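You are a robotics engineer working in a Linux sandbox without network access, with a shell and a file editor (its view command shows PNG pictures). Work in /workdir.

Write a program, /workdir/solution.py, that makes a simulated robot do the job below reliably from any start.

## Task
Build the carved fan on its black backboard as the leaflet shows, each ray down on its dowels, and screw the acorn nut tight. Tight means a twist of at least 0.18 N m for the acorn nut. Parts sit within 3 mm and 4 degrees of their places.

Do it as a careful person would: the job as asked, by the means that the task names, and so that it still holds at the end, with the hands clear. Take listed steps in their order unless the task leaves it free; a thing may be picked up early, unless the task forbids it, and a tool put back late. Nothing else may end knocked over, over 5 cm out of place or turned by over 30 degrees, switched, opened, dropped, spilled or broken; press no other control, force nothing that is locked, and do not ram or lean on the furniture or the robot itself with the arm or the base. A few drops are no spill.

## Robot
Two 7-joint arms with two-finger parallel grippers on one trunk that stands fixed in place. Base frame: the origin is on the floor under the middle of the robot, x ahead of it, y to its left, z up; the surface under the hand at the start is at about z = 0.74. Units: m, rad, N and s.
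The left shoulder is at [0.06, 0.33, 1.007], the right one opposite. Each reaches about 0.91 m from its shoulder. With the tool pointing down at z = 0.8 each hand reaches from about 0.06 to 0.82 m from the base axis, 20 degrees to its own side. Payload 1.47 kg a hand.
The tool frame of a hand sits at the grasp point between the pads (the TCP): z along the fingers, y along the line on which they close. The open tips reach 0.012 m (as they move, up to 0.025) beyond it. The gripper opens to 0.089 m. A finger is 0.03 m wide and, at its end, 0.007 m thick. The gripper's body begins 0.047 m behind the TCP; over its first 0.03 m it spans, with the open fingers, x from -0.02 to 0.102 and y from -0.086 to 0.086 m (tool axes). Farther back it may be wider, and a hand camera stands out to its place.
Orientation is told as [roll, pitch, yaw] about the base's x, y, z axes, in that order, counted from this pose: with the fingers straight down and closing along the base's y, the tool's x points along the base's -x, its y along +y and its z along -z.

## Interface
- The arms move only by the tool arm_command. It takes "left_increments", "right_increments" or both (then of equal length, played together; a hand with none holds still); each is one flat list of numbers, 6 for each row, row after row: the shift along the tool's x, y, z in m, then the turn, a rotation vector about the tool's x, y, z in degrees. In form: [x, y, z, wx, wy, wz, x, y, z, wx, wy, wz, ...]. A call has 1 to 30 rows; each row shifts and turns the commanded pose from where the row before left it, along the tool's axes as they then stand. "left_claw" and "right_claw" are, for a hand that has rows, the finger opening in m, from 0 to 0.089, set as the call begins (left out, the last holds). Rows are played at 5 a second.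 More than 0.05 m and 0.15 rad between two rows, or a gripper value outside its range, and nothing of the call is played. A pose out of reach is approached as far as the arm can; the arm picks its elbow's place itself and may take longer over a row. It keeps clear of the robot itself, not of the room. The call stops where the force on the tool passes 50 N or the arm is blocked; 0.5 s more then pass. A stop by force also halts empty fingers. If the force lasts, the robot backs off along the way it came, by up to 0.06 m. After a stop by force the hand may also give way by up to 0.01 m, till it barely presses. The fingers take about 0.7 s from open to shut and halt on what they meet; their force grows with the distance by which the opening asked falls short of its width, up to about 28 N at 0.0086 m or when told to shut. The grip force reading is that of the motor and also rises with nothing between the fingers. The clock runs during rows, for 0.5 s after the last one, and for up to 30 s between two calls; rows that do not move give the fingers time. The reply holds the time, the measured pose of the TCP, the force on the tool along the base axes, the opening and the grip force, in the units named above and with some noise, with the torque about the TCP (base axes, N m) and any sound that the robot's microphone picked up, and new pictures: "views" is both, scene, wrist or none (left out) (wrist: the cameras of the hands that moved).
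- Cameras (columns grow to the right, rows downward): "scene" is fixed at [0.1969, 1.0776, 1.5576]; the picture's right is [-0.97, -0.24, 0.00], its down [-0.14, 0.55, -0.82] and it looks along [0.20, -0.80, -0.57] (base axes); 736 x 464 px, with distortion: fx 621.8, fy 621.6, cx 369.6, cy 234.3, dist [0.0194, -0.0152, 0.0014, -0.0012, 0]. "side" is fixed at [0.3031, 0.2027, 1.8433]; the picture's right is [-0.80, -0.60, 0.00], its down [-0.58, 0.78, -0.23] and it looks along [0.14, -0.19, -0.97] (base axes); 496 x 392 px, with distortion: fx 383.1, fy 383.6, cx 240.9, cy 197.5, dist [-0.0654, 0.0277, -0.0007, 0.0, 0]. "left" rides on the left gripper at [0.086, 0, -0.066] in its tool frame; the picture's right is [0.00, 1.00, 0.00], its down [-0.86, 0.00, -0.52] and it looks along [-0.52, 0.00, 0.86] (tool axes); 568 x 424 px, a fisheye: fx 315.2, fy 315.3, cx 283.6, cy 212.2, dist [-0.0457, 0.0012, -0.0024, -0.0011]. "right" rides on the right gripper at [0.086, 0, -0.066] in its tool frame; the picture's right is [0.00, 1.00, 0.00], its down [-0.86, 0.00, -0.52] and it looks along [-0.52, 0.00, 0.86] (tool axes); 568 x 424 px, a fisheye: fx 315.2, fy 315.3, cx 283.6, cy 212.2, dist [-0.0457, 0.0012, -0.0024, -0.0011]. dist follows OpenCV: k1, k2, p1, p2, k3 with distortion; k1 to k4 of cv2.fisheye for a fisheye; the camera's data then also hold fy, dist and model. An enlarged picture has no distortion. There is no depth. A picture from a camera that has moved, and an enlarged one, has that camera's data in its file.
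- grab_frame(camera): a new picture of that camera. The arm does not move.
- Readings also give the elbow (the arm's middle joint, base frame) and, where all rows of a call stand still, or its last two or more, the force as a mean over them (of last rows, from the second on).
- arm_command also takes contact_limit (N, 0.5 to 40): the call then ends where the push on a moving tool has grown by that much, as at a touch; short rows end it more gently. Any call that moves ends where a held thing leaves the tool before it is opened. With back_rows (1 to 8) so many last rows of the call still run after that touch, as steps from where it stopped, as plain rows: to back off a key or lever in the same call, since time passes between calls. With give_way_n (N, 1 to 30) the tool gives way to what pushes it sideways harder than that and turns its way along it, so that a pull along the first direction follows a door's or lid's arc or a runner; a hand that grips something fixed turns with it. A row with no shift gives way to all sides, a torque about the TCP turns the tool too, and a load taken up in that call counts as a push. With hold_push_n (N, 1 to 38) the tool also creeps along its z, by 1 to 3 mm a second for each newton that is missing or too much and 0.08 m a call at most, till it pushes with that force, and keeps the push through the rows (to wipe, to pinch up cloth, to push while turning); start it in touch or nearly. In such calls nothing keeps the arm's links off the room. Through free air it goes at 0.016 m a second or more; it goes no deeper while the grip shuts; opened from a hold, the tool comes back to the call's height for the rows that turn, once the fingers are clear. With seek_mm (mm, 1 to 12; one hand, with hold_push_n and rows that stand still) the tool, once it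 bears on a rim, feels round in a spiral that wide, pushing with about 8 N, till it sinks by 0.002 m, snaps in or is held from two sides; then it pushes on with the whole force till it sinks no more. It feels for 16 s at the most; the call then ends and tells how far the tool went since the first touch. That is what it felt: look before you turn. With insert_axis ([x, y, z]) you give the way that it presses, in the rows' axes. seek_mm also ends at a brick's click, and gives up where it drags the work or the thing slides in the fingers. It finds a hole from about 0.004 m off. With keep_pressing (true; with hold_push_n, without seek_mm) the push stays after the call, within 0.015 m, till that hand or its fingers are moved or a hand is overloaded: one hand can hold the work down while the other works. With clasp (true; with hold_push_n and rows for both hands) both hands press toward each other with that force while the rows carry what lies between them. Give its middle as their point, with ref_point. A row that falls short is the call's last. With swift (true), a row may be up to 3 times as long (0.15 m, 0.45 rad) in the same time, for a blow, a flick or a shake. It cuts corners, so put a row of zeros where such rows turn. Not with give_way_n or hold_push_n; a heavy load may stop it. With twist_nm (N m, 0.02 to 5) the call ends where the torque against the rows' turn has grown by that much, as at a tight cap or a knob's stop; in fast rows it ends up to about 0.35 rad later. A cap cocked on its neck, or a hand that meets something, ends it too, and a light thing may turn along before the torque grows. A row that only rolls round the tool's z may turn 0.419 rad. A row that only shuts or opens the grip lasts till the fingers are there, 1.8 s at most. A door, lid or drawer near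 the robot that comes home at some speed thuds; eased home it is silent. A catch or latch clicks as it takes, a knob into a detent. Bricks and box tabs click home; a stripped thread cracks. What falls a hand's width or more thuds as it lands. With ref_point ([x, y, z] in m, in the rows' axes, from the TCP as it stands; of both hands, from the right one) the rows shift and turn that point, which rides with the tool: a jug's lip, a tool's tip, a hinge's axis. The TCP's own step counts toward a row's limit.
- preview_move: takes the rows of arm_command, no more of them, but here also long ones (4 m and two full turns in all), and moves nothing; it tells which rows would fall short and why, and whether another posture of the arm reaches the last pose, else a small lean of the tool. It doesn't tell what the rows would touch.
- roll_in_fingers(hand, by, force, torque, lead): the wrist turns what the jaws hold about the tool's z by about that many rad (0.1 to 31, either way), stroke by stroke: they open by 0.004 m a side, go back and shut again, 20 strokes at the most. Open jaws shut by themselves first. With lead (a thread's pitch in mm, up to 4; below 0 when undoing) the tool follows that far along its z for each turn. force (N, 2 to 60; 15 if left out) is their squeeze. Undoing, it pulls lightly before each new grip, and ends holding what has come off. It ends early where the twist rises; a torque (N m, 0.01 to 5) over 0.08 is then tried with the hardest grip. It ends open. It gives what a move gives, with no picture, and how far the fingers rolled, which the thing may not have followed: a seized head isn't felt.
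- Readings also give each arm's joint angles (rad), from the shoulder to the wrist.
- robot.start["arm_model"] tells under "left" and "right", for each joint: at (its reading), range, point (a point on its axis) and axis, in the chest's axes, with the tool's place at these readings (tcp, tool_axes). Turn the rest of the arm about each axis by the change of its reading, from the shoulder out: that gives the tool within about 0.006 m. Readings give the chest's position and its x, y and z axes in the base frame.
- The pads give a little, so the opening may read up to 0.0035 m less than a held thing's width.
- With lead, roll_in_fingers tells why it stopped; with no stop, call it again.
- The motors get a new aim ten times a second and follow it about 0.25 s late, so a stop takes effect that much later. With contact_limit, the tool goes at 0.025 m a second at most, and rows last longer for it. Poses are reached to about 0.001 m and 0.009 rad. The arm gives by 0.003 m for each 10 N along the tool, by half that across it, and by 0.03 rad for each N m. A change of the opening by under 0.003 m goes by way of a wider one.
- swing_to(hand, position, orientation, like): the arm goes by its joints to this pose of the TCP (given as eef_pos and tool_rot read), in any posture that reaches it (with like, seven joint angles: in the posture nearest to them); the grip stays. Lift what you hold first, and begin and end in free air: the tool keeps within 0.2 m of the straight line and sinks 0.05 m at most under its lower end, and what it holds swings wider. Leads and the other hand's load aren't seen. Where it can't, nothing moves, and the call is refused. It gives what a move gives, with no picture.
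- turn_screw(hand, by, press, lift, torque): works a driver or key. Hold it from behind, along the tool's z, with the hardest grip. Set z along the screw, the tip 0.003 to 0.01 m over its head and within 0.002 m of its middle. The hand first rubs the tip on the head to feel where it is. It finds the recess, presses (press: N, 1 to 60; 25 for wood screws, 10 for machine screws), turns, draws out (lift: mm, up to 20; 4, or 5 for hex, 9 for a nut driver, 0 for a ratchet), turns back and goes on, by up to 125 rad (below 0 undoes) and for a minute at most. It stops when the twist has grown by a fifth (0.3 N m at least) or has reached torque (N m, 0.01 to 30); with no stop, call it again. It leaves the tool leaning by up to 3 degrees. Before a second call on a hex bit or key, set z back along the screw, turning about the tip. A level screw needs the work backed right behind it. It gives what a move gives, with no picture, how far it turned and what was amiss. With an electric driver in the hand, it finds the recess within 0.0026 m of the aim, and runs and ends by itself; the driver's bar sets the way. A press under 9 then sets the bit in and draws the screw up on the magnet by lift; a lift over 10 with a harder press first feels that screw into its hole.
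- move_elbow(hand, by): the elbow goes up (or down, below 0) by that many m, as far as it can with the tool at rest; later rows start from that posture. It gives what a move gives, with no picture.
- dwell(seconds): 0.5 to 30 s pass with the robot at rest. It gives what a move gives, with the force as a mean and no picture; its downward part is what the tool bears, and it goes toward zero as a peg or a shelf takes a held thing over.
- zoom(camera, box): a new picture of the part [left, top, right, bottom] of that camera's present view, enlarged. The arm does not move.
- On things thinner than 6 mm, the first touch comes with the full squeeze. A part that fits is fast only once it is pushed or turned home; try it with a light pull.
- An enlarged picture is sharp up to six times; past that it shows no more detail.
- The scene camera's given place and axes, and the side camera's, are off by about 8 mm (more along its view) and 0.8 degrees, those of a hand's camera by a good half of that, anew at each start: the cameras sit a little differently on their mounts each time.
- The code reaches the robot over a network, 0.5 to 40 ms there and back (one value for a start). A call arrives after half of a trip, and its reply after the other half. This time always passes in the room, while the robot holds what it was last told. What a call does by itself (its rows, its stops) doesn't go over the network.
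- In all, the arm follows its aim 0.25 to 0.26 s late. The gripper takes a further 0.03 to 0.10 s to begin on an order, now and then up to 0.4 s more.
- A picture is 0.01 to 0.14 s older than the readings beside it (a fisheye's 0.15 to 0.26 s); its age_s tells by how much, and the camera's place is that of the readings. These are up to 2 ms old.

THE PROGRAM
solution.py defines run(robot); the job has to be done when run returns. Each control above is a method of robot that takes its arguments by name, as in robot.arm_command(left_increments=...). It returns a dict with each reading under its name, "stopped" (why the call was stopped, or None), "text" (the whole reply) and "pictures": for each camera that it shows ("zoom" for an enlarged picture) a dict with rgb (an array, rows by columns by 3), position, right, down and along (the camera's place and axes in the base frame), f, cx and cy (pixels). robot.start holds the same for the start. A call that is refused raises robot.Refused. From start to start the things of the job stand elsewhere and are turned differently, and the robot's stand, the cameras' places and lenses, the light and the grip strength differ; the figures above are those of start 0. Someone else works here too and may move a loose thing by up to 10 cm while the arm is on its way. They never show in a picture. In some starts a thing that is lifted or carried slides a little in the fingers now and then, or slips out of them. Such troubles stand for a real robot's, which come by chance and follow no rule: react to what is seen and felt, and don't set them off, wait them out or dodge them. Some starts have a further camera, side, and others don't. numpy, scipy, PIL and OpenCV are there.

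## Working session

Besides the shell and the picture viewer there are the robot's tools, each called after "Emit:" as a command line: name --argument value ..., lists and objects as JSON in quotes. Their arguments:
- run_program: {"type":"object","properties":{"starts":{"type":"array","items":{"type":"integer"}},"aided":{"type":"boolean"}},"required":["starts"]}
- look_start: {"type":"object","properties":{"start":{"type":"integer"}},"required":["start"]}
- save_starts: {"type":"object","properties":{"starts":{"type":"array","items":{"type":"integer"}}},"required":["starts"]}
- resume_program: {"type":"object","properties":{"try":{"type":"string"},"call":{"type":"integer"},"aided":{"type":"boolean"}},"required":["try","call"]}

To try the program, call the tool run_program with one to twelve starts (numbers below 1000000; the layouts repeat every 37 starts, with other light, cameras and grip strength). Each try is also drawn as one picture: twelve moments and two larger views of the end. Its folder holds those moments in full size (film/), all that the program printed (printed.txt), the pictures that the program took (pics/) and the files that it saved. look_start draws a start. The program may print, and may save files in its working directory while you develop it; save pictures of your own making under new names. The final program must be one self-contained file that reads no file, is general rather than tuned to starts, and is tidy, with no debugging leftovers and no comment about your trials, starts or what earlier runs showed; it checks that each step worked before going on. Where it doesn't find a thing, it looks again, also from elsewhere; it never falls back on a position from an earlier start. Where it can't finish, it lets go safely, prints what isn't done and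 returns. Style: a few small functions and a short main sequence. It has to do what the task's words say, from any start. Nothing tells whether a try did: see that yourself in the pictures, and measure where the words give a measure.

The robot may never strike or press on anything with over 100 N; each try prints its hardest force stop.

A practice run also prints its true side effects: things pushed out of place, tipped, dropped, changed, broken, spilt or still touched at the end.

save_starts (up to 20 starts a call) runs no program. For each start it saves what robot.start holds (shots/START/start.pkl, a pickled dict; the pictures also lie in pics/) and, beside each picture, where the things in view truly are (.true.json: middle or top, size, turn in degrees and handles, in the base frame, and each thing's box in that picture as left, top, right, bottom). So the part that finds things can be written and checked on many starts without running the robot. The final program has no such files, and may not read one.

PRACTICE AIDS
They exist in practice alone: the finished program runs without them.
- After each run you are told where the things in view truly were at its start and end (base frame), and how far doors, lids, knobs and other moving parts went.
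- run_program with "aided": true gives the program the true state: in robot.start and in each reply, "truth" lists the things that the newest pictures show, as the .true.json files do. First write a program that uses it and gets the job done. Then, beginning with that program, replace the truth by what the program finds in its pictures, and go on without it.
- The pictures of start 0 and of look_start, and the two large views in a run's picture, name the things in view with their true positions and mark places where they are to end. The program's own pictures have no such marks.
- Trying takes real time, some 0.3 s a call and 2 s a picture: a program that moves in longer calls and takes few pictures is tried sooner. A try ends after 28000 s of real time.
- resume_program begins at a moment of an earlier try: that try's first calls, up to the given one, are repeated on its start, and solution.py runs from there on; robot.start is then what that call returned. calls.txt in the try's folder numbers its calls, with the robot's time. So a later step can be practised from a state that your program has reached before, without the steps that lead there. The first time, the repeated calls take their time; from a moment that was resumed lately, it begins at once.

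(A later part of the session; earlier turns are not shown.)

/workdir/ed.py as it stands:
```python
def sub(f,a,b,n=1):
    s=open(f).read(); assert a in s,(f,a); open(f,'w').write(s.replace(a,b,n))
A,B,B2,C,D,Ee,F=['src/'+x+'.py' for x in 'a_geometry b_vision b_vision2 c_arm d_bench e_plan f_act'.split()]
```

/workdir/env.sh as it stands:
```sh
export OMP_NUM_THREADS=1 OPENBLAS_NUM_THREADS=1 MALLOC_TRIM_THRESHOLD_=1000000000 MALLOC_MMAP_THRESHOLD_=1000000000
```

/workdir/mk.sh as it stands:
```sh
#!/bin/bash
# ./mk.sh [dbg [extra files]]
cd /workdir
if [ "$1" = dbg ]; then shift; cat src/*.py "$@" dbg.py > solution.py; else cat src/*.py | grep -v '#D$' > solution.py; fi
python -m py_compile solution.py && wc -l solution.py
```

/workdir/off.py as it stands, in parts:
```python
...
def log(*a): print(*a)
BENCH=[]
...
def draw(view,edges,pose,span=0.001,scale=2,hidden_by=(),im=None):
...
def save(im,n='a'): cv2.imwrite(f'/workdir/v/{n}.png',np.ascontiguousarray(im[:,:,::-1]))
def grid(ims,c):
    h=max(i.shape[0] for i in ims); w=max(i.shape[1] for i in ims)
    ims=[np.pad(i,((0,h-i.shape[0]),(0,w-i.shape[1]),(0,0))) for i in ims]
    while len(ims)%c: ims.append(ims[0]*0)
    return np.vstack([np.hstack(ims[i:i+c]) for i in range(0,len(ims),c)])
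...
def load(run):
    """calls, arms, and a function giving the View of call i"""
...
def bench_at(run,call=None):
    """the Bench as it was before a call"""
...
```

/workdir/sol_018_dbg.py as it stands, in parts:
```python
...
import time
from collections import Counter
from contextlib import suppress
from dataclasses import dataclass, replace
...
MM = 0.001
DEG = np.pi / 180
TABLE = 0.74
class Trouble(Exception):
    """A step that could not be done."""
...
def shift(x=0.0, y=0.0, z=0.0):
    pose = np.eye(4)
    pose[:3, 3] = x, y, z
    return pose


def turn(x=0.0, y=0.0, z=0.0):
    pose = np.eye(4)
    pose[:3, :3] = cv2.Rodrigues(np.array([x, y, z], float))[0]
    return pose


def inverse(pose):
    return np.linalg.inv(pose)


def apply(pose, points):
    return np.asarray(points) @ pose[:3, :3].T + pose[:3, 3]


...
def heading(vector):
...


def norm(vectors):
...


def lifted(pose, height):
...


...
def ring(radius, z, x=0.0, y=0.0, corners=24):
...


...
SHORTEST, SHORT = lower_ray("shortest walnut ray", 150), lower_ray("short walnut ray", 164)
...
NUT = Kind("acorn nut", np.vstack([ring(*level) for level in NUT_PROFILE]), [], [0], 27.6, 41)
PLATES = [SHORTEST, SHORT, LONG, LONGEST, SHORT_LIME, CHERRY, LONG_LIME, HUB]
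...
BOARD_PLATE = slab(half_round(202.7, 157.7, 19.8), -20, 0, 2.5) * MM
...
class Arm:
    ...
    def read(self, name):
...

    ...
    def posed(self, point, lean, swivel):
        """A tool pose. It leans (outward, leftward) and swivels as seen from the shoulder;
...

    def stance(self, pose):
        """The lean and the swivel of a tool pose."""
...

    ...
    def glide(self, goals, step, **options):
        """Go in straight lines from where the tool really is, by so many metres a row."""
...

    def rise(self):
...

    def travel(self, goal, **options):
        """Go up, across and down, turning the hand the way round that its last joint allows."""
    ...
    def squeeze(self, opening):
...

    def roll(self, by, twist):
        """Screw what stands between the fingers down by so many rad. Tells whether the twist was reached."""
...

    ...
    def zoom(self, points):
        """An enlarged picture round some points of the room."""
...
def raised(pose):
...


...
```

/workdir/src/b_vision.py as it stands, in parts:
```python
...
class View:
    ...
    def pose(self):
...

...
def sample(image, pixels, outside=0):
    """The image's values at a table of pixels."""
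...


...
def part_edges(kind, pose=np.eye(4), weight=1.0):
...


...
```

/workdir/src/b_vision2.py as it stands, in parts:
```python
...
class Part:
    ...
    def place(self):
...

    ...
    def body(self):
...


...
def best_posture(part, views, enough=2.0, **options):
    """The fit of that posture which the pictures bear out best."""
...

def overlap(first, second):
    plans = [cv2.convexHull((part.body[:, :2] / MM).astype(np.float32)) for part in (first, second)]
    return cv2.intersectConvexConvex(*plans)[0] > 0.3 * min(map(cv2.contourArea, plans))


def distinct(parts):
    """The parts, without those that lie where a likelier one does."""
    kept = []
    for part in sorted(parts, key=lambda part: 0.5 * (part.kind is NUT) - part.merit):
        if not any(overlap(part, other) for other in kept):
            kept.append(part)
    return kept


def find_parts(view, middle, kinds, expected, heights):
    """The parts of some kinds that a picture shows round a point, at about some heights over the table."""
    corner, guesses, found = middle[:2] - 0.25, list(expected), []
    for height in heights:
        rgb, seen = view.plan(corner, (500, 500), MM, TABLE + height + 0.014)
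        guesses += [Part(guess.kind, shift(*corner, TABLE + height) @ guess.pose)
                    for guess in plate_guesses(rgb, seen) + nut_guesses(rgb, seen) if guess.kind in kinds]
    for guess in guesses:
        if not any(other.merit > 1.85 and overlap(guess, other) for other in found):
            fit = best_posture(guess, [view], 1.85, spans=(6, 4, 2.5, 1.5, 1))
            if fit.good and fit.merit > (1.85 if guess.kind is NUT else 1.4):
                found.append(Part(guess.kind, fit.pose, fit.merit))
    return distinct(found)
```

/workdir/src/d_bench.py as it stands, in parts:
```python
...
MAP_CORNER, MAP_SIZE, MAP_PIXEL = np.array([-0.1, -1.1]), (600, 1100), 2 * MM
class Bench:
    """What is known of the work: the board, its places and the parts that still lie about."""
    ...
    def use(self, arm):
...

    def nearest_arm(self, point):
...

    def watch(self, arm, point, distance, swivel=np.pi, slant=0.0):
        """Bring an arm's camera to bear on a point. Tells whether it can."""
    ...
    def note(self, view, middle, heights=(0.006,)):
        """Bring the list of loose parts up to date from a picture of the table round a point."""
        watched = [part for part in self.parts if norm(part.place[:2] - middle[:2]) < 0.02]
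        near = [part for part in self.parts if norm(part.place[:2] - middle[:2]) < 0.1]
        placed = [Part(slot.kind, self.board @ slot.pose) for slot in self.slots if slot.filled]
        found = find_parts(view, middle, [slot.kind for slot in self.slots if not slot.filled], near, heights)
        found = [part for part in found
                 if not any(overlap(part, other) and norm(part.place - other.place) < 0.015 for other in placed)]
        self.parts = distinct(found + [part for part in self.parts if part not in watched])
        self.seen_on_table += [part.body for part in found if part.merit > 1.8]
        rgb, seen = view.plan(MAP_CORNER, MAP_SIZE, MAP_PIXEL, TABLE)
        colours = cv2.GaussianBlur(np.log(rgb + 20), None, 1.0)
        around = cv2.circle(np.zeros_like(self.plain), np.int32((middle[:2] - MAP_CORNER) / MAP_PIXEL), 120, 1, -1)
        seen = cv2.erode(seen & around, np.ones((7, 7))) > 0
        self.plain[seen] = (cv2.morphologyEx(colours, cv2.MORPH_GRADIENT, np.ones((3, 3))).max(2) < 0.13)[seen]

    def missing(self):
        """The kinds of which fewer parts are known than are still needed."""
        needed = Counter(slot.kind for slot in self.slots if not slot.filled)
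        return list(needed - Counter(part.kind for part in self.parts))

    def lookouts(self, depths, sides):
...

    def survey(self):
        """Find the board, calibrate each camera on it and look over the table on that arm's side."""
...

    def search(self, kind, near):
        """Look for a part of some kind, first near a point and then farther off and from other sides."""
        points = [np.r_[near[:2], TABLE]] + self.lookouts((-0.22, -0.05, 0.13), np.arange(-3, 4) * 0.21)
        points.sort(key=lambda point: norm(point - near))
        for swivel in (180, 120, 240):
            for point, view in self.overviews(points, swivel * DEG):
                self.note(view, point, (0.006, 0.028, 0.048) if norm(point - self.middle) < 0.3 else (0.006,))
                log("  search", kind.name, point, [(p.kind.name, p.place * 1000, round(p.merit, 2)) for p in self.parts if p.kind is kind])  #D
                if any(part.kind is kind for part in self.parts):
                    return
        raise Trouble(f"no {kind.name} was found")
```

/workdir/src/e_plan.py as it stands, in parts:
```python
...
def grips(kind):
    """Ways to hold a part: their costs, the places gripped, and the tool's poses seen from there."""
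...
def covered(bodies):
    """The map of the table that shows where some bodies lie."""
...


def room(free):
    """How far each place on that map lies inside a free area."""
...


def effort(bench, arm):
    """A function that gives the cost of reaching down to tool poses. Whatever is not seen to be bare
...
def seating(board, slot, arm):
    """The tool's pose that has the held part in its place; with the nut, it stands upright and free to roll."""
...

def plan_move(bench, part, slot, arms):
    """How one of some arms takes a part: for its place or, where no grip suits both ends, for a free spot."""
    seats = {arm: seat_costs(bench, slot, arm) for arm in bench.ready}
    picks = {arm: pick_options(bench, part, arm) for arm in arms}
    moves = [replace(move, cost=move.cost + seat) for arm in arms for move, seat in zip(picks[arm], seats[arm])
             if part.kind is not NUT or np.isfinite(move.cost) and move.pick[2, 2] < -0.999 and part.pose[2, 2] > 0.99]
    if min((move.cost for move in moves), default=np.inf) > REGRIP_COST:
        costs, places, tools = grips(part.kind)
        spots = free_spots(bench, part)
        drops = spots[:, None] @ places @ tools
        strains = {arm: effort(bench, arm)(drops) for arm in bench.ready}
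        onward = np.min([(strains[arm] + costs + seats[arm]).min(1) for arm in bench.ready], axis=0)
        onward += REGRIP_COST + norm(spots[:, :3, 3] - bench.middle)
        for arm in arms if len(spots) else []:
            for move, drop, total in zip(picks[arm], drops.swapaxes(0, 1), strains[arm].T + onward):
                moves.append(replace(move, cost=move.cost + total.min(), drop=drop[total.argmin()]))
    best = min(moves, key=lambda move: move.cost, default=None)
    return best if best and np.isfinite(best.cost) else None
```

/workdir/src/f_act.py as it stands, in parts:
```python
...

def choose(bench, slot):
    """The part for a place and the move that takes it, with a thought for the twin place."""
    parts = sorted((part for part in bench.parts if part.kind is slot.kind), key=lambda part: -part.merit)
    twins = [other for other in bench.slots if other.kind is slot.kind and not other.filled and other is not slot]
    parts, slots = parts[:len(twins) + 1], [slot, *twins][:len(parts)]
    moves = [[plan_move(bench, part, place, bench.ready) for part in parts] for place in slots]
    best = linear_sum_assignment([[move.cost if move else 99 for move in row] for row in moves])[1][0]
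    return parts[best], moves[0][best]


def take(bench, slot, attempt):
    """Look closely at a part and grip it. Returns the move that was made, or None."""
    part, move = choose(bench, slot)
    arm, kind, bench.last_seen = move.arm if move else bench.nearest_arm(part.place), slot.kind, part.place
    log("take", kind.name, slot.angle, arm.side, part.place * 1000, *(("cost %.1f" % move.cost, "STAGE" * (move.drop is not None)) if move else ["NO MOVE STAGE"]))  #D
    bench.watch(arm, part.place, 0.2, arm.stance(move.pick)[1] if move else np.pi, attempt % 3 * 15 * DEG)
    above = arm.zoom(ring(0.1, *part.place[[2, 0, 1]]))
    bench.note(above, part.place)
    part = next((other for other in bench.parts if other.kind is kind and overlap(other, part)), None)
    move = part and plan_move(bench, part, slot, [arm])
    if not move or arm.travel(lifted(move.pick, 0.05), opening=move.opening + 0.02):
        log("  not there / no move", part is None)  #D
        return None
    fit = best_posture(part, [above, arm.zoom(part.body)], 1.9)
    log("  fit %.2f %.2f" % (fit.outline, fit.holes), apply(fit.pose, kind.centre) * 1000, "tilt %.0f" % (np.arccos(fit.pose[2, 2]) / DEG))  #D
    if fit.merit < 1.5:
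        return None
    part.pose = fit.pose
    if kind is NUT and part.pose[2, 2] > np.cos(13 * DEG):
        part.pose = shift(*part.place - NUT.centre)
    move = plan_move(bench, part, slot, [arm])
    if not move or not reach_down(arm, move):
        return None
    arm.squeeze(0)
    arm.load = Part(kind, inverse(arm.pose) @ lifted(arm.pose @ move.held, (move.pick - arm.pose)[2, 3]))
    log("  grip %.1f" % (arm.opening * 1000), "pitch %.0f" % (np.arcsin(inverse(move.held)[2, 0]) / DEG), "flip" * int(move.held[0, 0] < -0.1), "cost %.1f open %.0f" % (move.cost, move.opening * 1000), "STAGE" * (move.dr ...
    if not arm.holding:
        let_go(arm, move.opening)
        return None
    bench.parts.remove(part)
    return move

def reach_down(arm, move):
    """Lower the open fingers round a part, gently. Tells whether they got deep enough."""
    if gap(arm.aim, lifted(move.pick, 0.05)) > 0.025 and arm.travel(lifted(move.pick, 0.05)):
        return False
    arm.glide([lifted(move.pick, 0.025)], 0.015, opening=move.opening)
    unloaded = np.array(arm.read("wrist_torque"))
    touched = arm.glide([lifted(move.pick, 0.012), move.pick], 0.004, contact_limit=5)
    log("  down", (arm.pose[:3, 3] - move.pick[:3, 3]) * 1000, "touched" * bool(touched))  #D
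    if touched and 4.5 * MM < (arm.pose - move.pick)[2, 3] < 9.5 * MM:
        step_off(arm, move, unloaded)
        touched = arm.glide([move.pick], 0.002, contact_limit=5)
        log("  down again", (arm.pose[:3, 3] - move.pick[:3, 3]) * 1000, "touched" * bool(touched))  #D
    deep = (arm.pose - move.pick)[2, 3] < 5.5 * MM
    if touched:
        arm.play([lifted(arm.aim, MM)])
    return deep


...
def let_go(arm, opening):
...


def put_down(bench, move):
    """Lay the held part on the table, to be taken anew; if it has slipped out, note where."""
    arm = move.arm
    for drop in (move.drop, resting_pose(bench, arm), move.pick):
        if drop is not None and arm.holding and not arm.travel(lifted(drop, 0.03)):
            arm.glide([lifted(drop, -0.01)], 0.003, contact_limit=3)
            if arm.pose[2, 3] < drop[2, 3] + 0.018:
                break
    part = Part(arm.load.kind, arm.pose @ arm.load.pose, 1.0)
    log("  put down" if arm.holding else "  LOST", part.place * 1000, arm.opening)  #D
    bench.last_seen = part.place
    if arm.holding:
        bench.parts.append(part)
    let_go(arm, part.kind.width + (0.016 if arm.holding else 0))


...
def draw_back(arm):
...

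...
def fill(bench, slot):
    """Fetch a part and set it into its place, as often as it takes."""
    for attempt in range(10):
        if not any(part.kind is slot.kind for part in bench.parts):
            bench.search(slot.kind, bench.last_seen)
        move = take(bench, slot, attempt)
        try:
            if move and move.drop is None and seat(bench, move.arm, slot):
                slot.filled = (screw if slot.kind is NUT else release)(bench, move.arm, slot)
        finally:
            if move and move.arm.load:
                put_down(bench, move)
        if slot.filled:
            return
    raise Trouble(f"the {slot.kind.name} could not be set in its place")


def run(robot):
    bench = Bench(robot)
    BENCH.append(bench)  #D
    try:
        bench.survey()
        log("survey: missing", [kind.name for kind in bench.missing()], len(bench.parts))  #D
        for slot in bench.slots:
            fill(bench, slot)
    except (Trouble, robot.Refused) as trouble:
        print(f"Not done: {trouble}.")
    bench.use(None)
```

View /workdir/v/a.png

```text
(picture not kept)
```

```bash
cd /workdir; f(){ sed -n "/^#$2 DROP/,/^#$3 /p" runs/019_start$1/log.txt | grep -vE 'sight part|   board|fouling| aim |swing_to' | cut -c1-150 | sed 's/  */ /g' | head -$4; }; echo 19; f 19 116 300 16; echo 34; f 34 54 132 16; f 34 132 209 30; echo 5; f 5 242 745 14
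```

```text
19
#116 DROP short walnut ray [69.4 37.5 80.7]
#118 LOST [588.3 117.8 841.2] 0.000
#119 take short walnut ray 52 left [480.4 276.5 758.2] cost 0.0 
#123 fit 0.64 0.53 [479.9 276.6 753.8] tilt 2
#123 take short walnut ray 52 left [479.9 276.4 754. ] cost 0.0 
#126 not there / no move True
#126 take short walnut ray 52 left [540.4 299.9 754.9] cost 0.1 
#130 fit 0.98 1.00 [540.3 300.2 755.6] tilt 1
#132 down [-0.2 -0.5 -0.3] 
#133 grip 28.6 pitch -0 cost 0.1 open 40 
#137 lowered [ 0.2 -0.8 0.3] [ 0.2 0.1 -0. ] [1.0, 0.9, 1.1] [0.04, -0.06, -0.06]
#141 inspect 1.00 1.00 board 0.76 406 [ 0.6 -0.1] [ 0.1 0.4 -0.2 -0.1 -0. -0. ]
#143 search short walnut ray [0.6 0.2 0.7] [('short walnut ray', array([535.4, 118.7, 774.4]), np.float64(1.43))]
#143 take short walnut ray -52 left [535.4 118.7 774.4] cost 2.0 
#145 not there / no move True
#147 search short walnut ray [0.5 0.1 0.7] []
34
#54 DROP shortest walnut ray [-16.7 56.4 76.7]
#56 LOST [501.6 36.2 836.9] 0.000
#57 take shortest walnut ray 78 left [633.1 176.9 756. ] cost 0.1 
#61 fit 0.98 1.00 [633. 177. 755.8] tilt 0
#63 down [-0.8 -0.9 0.8] 
#64 grip 28.5 pitch -0 cost 0.1 open 40 
#68 lowered [ 0.9 0.2 10.1] [-0.1 0.1 0.2] [-0.3, 0.7, 0.7] [-0.03, 0.02, -0.02]
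#72 lowered [0.5 1.4 5.7] [-0.1 -0.2 -0.1] [1.9, 1.8, 1.0] [-0.03, -0.03, -0.02]
#73 lowered [0.5 1.4 5.6] [-0.1 -0.2 -0.1] [-0.2, 1.8, 1.6] [0.05, 0.01, -0.01]
#77 * STOP stopped in row 1 (left hand): the held thing left the tool; the commanded pose is now the measured one
#77 LOST [491.3 178.1 776.4] 0.000
#81 search shortest walnut ray [0.5 0.2 0.7] [('shortest walnut ray', array([491.8, 181.4, 758.7]), np.float64(1.93)), ('shortest walnut ray', array
#81 take shortest walnut ray 78 right [477.1 43.4 758.4] cost 0.3 
#86 fit 0.97 0.86 [475.9 44.9 761.9] tilt 15
#88 down [ 0.9 -0.5 -0.5] 
#89 grip 28.4 pitch 0 cost 0.1 open 40 
#132 DROP short walnut ray [17. 55.3 79.4]
#134 LOST [535.6 36. 839.7] 0.000
#135 take short walnut ray 52 left [639.8 299.2 755.8] cost 0.0 
#139 fit 0.99 1.00 [640.3 299. 756.1] tilt 0
#141 down [0.3 0.1 0.5] 
#142 grip 28.0 pitch 0 cost 0.0 open 40 
#146 lowered [ 0.1 0.7 13.7] [ 0. -0. -0.2] [0.3, 0.7, 1.0] [0.01, 0.04, 0.01]
#150 put down [571.9 179.1 759.8] 0.028
#151 take short walnut ray 52 left [571.9 179.1 759.8] cost 0.0 
#156 fit 0.98 1.00 [572.3 179. 756.3] tilt 0
#158 down [0.7 1.3 0.1] 
#159 grip 28.4 pitch 0 cost 0.0 open 40 
#169 put down [650.9 226.9 759.9] 0.028
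#170 take short walnut ray 52 left [650.9 226.9 759.9] cost 0.0 
#175 fit 0.99 1.00 [652. 227. 755.9] tilt 0
#177 down [-0.1 -0.2 0.5] 
#178 grip 28.4 pitch -0 cost 0.0 open 40 
#182 lowered [ 0.3 0.2 13.6] [0.2 0. 0. ] [1.8, -0.6, 1.3] [-0.02, 0.06, 0.03]
#186 put down [604.2 180.2 759.1] 0.028
#187 take short walnut ray 52 left [604.2 180.2 759.1] cost 0.0 
#192 fit 0.99 1.00 [604.7 180.9 756.3] tilt 2
#194 down [-0. 0.1 -0.2] 
#195 grip 28.8 pitch -0 cost 0.0 open 40 
#196 * STOP stopped in row 13 (left hand): the held thing left the tool; the commanded pose is now the measured one
#196 LOST [580.2 70.3 839.7] 0.000
#199 search short walnut ray [0.6 0.1 0.7] [('short walnut ray', array([604.1, 139.1, 752.1]), np.float64(1.88)), ('short walnut ray', array([532.4,
#199 take short walnut ray 52 left [604.1 139.1 752.1] NO MOVE STAGE
#201 not there / no move False
#201 take short walnut ray 52 left [603.6 138. 753.5] NO MOVE STAGE
#203 not there / no move False
5
#242 DROP short lime ray [76.8 93.8 80.8]
#244 LOST [645.2 74. 840.3] 0.000
#245 take short lime ray 65 right [ 683.4 -320.3 753.6] cost 0.2 
#249 fit 1.00 1.00 [ 683.3 -319.4 755.2] tilt 2
#251 down [ 0.2 0.2 -0.6] 
#252 grip 34.4 pitch 5 cost 0.2 open 46 
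#257 lowered [ 0.3 -0.2 14.4] [-0.3 0.2 0.3] [-0.3, 0.4, 1.1] [0.0, -0.02, 0.01]
#261 lowered [ 0.5 0.2 13.9] [-0.3 -0.1 0.2] [-1.0, 0.2, 1.1] [0.0, -0.02, 0.0]
#265 lowered [ 0.1 0.1 14.2] [-0.1 -0.1 -0.3] [0.6, -0.1, 1.6] [-0.02, 0.01, -0.01]
#269 lowered [ 1.2 1.6 11.5] [-0.2 -0. -0.1] [0.5, 0.4, 0.3] [0.01, -0.01, 0.03]
#273 lowered [-0.4 -0. 1.1] [-0.1 0.2 0. ] [0.9, 0.9, 0.7] [0.0, -0.05, 0.01]
#277 inspect 1.00 1.00 board 0.89 675 [ 0.6 -0.7] [-0.1 0.1 0.1 0.2 -0.1 0. ]
#280 search short lime ray [0.6 0.1 0.7] []
#283 search short lime ray [ 0.6 -0. 0.7] []
```

```bash
cd /workdir; grep -h -B3 -A3 LOST runs/01[4-8]_start*/log.txt | grep -E 'LOST|take|grip' | cut -c1-120 | sed 's/  */ /g' | head -60; grep -c . /dev/null; grep -h -B3 LOST runs/019_start*/log.txt | grep -v DROP | grep -c LOST; grep -h -c DROP runs/019_start*/log.txt
```

```text
#147 grip 28.3 pitch -0 cost 0.0 open 40 
#148 LOST [452.4 433.6 839.5] 0.000
#151 take longest walnut ray 0.000 left [445.2 454.3 755. ] cost 0.0 
#240 grip 34.3 pitch 5 cost 0.1 open 46 
#241 LOST [ 436.8 -261.8 841.3] 0.000
#242 take long lime ray 13 right [ 430.3 -397.7 744.1] cost 3.6 STAGE
#117 grip 28.0 pitch 35 cost 0.8 open 40 
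#118 LOST [710.2 -15.4 832. ] 0.000
#119 take long walnut ray 26 left [489.6 150.1 745.5] cost 0.8 
#203 grip 34.5 pitch -0 cost 0.0 open 46 
#204 LOST [544.8 -83.1 838.9] 0.000
#205 take short lime ray 65 right [ 698.5 -337.7 751.7] cost 0.2 
#235 grip 34.4 pitch -0 cost 0.0 open 46 
#236 LOST [ 601.3 -137.5 840.2] 0.000
#239 take short lime ray -65 right [ 545.3 -129.8 746.3] cost 0.5 
#50 grip 54.1 pitch -0 cost 0.8 open 66 
#51 LOST [ 719.5 -263.9 842.9] 0.000
#54 take hub 0.000 right [ 740.2 -288.3 754.5] cost 1.5 
#63 grip 54.0 pitch 10 cost 1.5 open 66 
#64 LOST [ 721.4 -253.4 841.3] 0.000
#67 take hub 0.000 right [ 757.9 -268.9 752.2] cost 1.5 
#111 grip 28.5 pitch 0 cost 0.2 open 40 
#112 LOST [269.9 579.6 840.5] 0.000
#113 take long walnut ray 26 left [203.4 627.1 754.5] cost 0.1 
#175 grip 28.3 pitch -0 cost 0.1 open 40 
#176 LOST [525.2 373.2 837.1] 0.000
#180 take longest walnut ray 0.000 left [492.5 461. 755.3] cost 0.1 
#187 grip 27.9 pitch 0 cost 0.1 open 40 
#188 LOST [498. 441.8 841. ] 0.000
#191 take longest walnut ray 0.000 left [488.4 465.9 754.8] cost 0.1 
0
22
2
3
3
5
6
```

```bash
cd /workdir; . env.sh; cat > t_x.py <<'E'
exec(open('off.py').read())
b,C,view=bench_at('019_start34',202)
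print([(i,C[i][0]) for i in range(194,206)])
for p in b.parts:
    if p.kind is SHORT: print(p.place*1000,p.pose[2,:3],p.merit, p.body[:,2].min())
v=view(201); im=None
for p in b.parts:
    if p.kind is SHORT: im=draw(v,part_edges(p.kind),p.pose,im=im,scale=1)
v2=view(199); im2=None
for p in b.parts:
    if p.kind is SHORT: im2=draw(v2,part_edges(p.kind),p.pose,im=im2,scale=1)
ims=[im,im2]
b,C,view=bench_at('019_start19',144)
for i in (143,145):
    v=view(i); ims.append(draw(v,part_edges(SHORT),[p for p in b.parts if p.kind is SHORT][0].pose,scale=1))
save(grid([ims[0],ims[1],ims[3],ims[2]],2))
E
python t_x.py
```

```text
[(194, 'arm_command'), (195, 'arm_command'), (196, 'arm_command'), (197, 'arm_command'), (198, 'arm_command'), (199, 'grab_frame'), (200, 'arm_command'), (201, 'zoom'), (202, 'arm_command'), (203, 'zoom'), (204, 'arm_command'), (205, 'zoom')]
[603.59 137.96 753.5 ] [-0.06  0.23  0.97] 1.8571428571428572 0.7405416336039035
[532.42  56.74 780.39] [-0.02 -0.33  0.94] 1.680367867867868 0.7684710431386796
```

View /workdir/v/a.png

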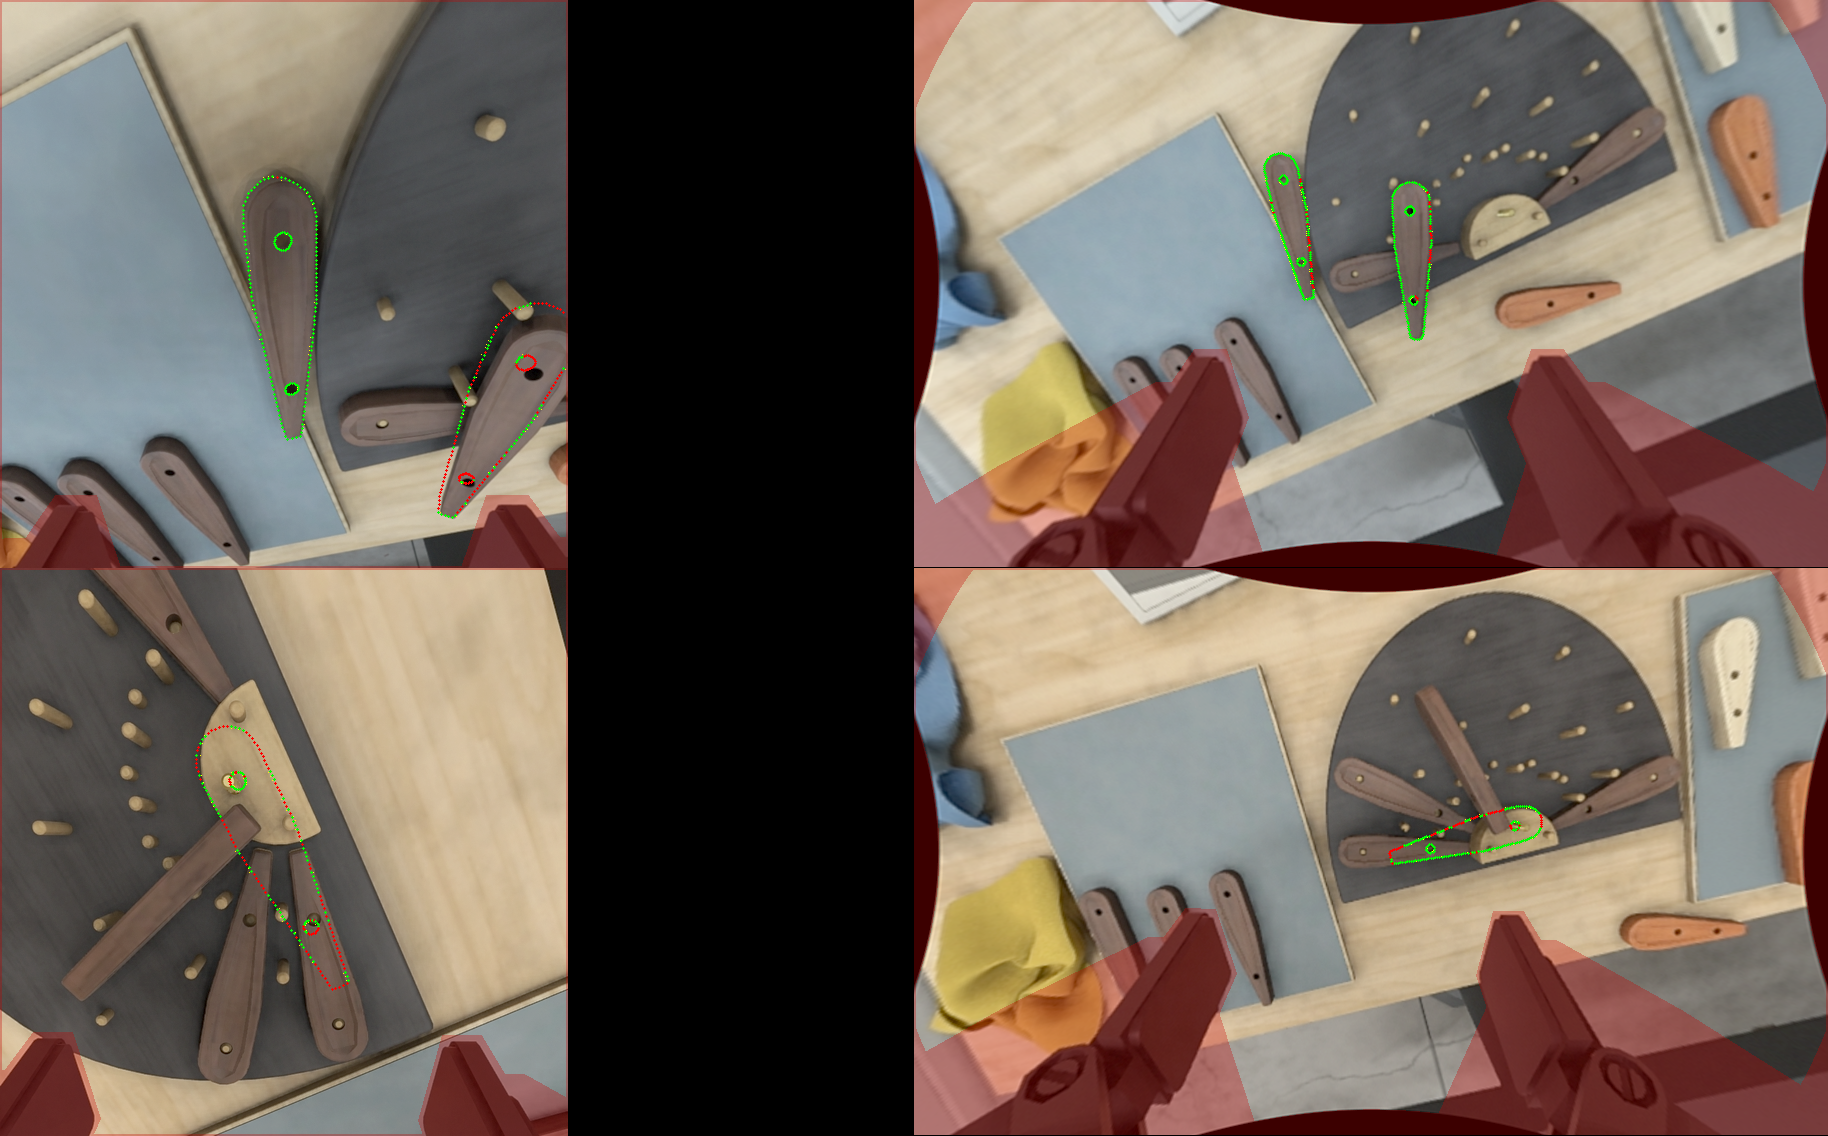

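```bash
cd /workdir; . env.sh; cp -r src src_019
python - <<'E'
exec(open('ed.py').read())
sub(B2,'''def overlap(first, second):
    plans = [cv2.convexHull((part.body[:, :2] / MM).astype(np.float32)) for part in (first, second)]
    return cv2.intersectConvexConvex(*plans)[0] > 0.3 * min(map(cv2.contourArea, plans))
''','''def overlap(first, second, share=0.3):
    """Whether two bodies, seen from above, have more than a share of the smaller one in common."""
    plans = [cv2.convexHull((body[:, :2] / MM).astype(np.float32)) for body in (first, second)]
    return cv2.intersectConvexConvex(*plans)[0] > share * min(map(cv2.contourArea, plans))
''')
sub(B2,'overlap(part, other) for other in kept','overlap(part.body, other.body) for other in kept')
sub(B2,'overlap(guess, other) for','overlap(guess.body, other.body) for')
sub(D,'''        placed = [Part(slot.kind, self.board @ slot.pose) for slot in self.slots if slot.filled]
''','''        placed = [apply(self.board @ slot.pose, slot.kind.centre) for slot in self.slots if slot.filled]
''')
sub(D,'''        found = [part for part in found
                 if not any(overlap(part, other) and norm(part.place - other.place) < 0.015 for other in placed)]
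''','''        found = [part for part in found if all(norm(part.place - place) > 0.015 for place in placed)]
''')
sub(D,'''    def missing(self):
        """The kinds of which fewer parts are known than are still needed."""
        needed = Counter(slot.kind for slot in self.slots if not slot.filled)
        return list(needed - Counter(part.kind for part in self.parts))
''','''    def vacant(self, kind):
        return [slot for slot in self.slots if slot.kind is kind and not slot.filled]

    def loose(self, kind):
        """The parts of a kind that lie about, the best seen first and no more than are needed."""
        parts = sorted((part for part in self.parts if part.kind is kind), key=lambda part: -part.merit)
        return parts[:len(self.vacant(kind))]

    def lacks(self, kind):
        return len(self.loose(kind)) < len(self.vacant(kind))
''')
sub(D,'''    def search(self, kind, near):
        """Look for a part of some kind, first near a point and then farther off and from other sides."""
        points = [np.r_[near[:2], TABLE]] + self.lookouts((-0.22, -0.05, 0.13), np.arange(-3, 4) * 0.21)
        points.sort(key=lambda point: norm(point - near))
        for swivel in (180, 120, 240):
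''','''    def search(self, kind, attempt):
        """Look till all parts of a kind are known: where the work last was, then farther off and from other sides."""
        near = np.r_[self.last_seen[:2], TABLE]
        points = [near] + self.lookouts((-0.22, -0.05, 0.13), np.arange(-3, 4) * 0.21)
        points.sort(key=lambda point: norm(point - near))
        for swivel in np.roll((120, 180, 240), -attempt):
''')
sub(D,'''                if any(part.kind is kind for part in self.parts):
                    return
        raise Trouble(f"no {kind.name} was found")''','''                if not self.lacks(kind):
                    return
        raise Trouble(f"a {kind.name} was not found")''')
sub(A,'from collections import Counter\n','')
s=open(F).read(); a=s.index('def choose'); b=s.index('def reach_down')
s=s[:a]+'''def choose(bench, slot):
    """The part for a place and the move that takes it: one that has fallen onto the board,
    else the one that suits this place and its twin best."""
    parts, board = bench.loose(slot.kind), apply(bench.board, BOARD_PLATE)
    parts = [part for part in parts if overlap(part.body, board, 0)] or parts
    slots = bench.vacant(slot.kind)[:len(parts)]
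    moves = [[plan_move(bench, part, place, bench.ready) for part in parts] for place in slots]
    best = linear_sum_assignment([[move.cost if move else 99 for move in row] for row in moves])[1][0]
    return parts[best], moves[0][best]


def examine(bench, slot, attempt):
    """Look closely at the part for a place, from above and from where it would be taken.
    Returns the arm that looked and the part, which is None if it wasn't there."""
    part, move = choose(bench, slot)
    arm, kind, bench.last_seen = move.arm if move else bench.nearest_arm(part.place), slot.kind, part.place
    log("take", kind.name, slot.angle, arm.side, part.place * 1000, *(("cost %.1f" % move.cost, "STAGE" * (move.drop is not None)) if move else ["NO MOVE STAGE"]))  #D
    bench.watch(arm, part.place, 0.2, arm.stance(move.pick)[1] if move else np.pi, attempt % 3 * 15 * DEG)
    above = arm.zoom(ring(0.1, *part.place[[2, 0, 1]]))
    bench.note(above, part.place)
    part = next((other for other in bench.parts if other.kind is kind and overlap(other.body, part.body)), None)
    move = part and plan_move(bench, part, slot, [arm])
    if not move or arm.travel(lifted(move.pick, 0.05), opening=move.opening + 0.02):
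        log("  not there / no move", part is None)  #D
        return arm, part
    fit = best_posture(part, [above, arm.zoom(part.body)], 1.9)
    log("  fit %.2f %.2f" % (fit.outline, fit.holes), apply(fit.pose, kind.centre) * 1000, "tilt %.0f" % (np.arccos(fit.pose[2, 2]) / DEG))  #D
    if fit.merit < 1.5:
        return arm, None
    part.pose = fit.pose
    if kind is NUT and part.pose[2, 2] > np.cos(13 * DEG):
        part.pose = shift(*part.place - NUT.centre)
    return arm, part


def take(bench, slot, attempt):
    """Grip the part for a place. Returns the move that was made, or None."""
    arm, part = examine(bench, slot, attempt)
    move = part and plan_move(bench, part, slot, [arm])
    if not move or not reach_down(arm, move):
        if part and attempt:
            drag(bench, arm, part, attempt)
        return None
    arm.squeeze(0)
    arm.load = Part(part.kind, inverse(arm.pose) @ lifted(arm.pose @ move.held, (move.pick - arm.pose)[2, 3]))
    log("  grip %.1f" % (arm.opening * 1000), "pitch %.0f" % (np.arcsin(inverse(move.held)[2, 0]) / DEG), "flip" * int(move.held[0, 0] < -0.1), "cost %.1f open %.0f" % (move.cost, move.opening * 1000), "STAGE" * (move.drop is not None))  #D
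    if not arm.holding:
        let_go(arm, move.opening)
        return None
    bench.parts.remove(part)
    return move


def drag(bench, arm, part, attempt):
    """Draw a part that the fingers can't get round into the open, with their shut tips on its back."""
    costs, places, tools = grips(part.kind)
    presses = lifted(part.pose @ places @ tools, part.kind.height)
    costs = costs + effort(bench, arm)(presses)
    press, way = presses[costs.argmin()], ways_out(bench, part)[attempt // 2 % 3]
    arm.rise()
    if costs.min() < np.inf and not arm.travel(lifted(press, 0.03), opening=0):
        if arm.glide([lifted(press, -0.015)], 0.003, contact_limit=3):
            arm.glide([shift(*way) @ arm.pose], 0.005, hold_push_n=3)
            log("  DRAG", way * 1000, (arm.pose - press)[:3, 3] * 1000, arm.read("wrist_force"))  #D
        arm.glide([lifted(arm.pose, 0.03)], 0.01)


'''+s[b:]
open(F,'w').write(s)
sub(F,'''    part = Part(arm.load.kind, arm.pose @ arm.load.pose, 1.0)
    log("  put down" if arm.holding else "  LOST", part.place * 1000, arm.opening)  #D
    bench.last_seen = part.place
    if arm.holding:
        bench.parts.append(part)
    let_go(arm, part.kind.width + (0.016 if arm.holding else 0))
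''','''    bench.last_seen = apply(arm.pose, arm.load.place)
    log("  put down" if arm.holding else "  LOST", bench.last_seen * 1000, arm.opening)  #D
    let_go(arm, arm.load.kind.width + (0.016 if arm.holding else 0))
''')
sub(F,'''    for attempt in range(10):
        if not any(part.kind is slot.kind for part in bench.parts):
            bench.search(slot.kind, bench.last_seen)
''','''    for attempt in range(15):
        if attempt or bench.lacks(slot.kind):
            bench.search(slot.kind, attempt)
''')
sub(F,'[kind.name for kind in bench.missing()]','[kind.name for kind in PLATES + [NUT] if bench.lacks(kind)]')
sub(Ee,'''def plan_move(''','''def ways_out(bench, part):
    """Short shifts along the table, those first that bring a part most into the open."""
    bodies = [body for body in bench.bodies(part) if body[:, 2].max() > part.body[:, 2].min() + 3 * MM]
    space = np.minimum(room(~covered(bodies) & covered([np.vstack(bench.seen_on_table)])), 0.015)
    ways = apply(turn(z=heading(part.pose[:2, 0])), ring(0.035, 0, corners=8))
    clear = [sample(space, ((part.body + share * ways[:, None])[..., :2] - MAP_CORNER) / MAP_PIXEL).mean(1)
             for share in (0.3, 0.6, 1)]
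    return ways[np.argsort(-np.sum(clear, 0))]


def plan_move(''')
E
cat > x_drop.py <<'E'

def run(robot):
    bench=Bench(robot); BENCH.append(bench); bench.survey()
    rng=np.random.default_rng(int(abs(robot.start['left_eef_pos'][0]*1e4+robot.start['right_eef_pos'][1]*3e4)))
    _seat=globals()['seat']; done=set()
    def st(b,arm,slot):
        if slot in done: return _seat(b,arm,slot)
        done.add(slot); goal=raised(seating(b.board,slot,arm)); first=raised(arm.aim); share=rng.uniform(0,.8)
        (l0,s0),(l1,s1)=arm.stance(first),arm.stance(goal)
        goal=arm.posed(first[:3,3]+share*(goal-first)[:3,3],l0+share*(l1-l0),s0+share*(s1-s0))
        arm.travel(goal); log('DROP',slot.kind.name,share,apply(inverse(b.board),apply(arm.pose@arm.load.pose,slot.kind.centre))*1000)
        arm.squeeze(slot.kind.width+.012); arm.squeeze(0); return False
    globals()['seat']=st
    _lo=Bench.lookouts
    Bench.lookouts=lambda s,d,si: sorted(_lo(s,d,si),key=lambda p:norm(p-s.last_seen))[:4]
    fails=0
    for slot in bench.slots[:14]+bench.slots[14:]:
        if slot.kind is NUT: globals()['screw']=lambda b,a,s:(setattr(a,'load',None),a.squeeze(.04),draw_back(a),True)[-1]
        try: fill(bench,slot)
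        except Trouble as t:
            log('TROUBLE',t); print(t); fails+=1; slot.filled=True
            if fails==2: break
    bench.use(None)
E
cat > t_x.py <<'E'
exec(open('off.py').read())
b,C,view=bench_at('019_start34',202)
p=[p for p in b.parts if p.kind is SHORT][0]
print(heading(p.pose[:2,0])/DEG, ways_out(b,p)*1000)
for w in ways_out(b,p)[:3]:
    q=Part(p.kind,shift(*w)@p.pose); bp=b.parts; b.parts=[q if x is p else x for x in bp]
    m=plan_move(b,q,b.slots[2],b.ready); print(m and m.cost); b.parts=bp
print(choose(b,b.slots[2])[0].place)
E
python t_x.py; ./mk.sh dbg x_drop.py
```

```text
-15.993949451263196 [[  9.64  33.65   0.  ]
 [ 30.61  16.97   0.  ]
 [-16.97  30.61   0.  ]
 [ 33.65  -9.64   0.  ]
 [-33.65   9.64   0.  ]
 [ 16.97 -30.61   0.  ]
 [-30.61 -16.97   0.  ]
 [ -9.64 -33.65   0.  ]]
0.21264930702643592
0.21282141804004923
0.21284141869383846
[0.53 0.06 0.78]
1465 solution.py
```

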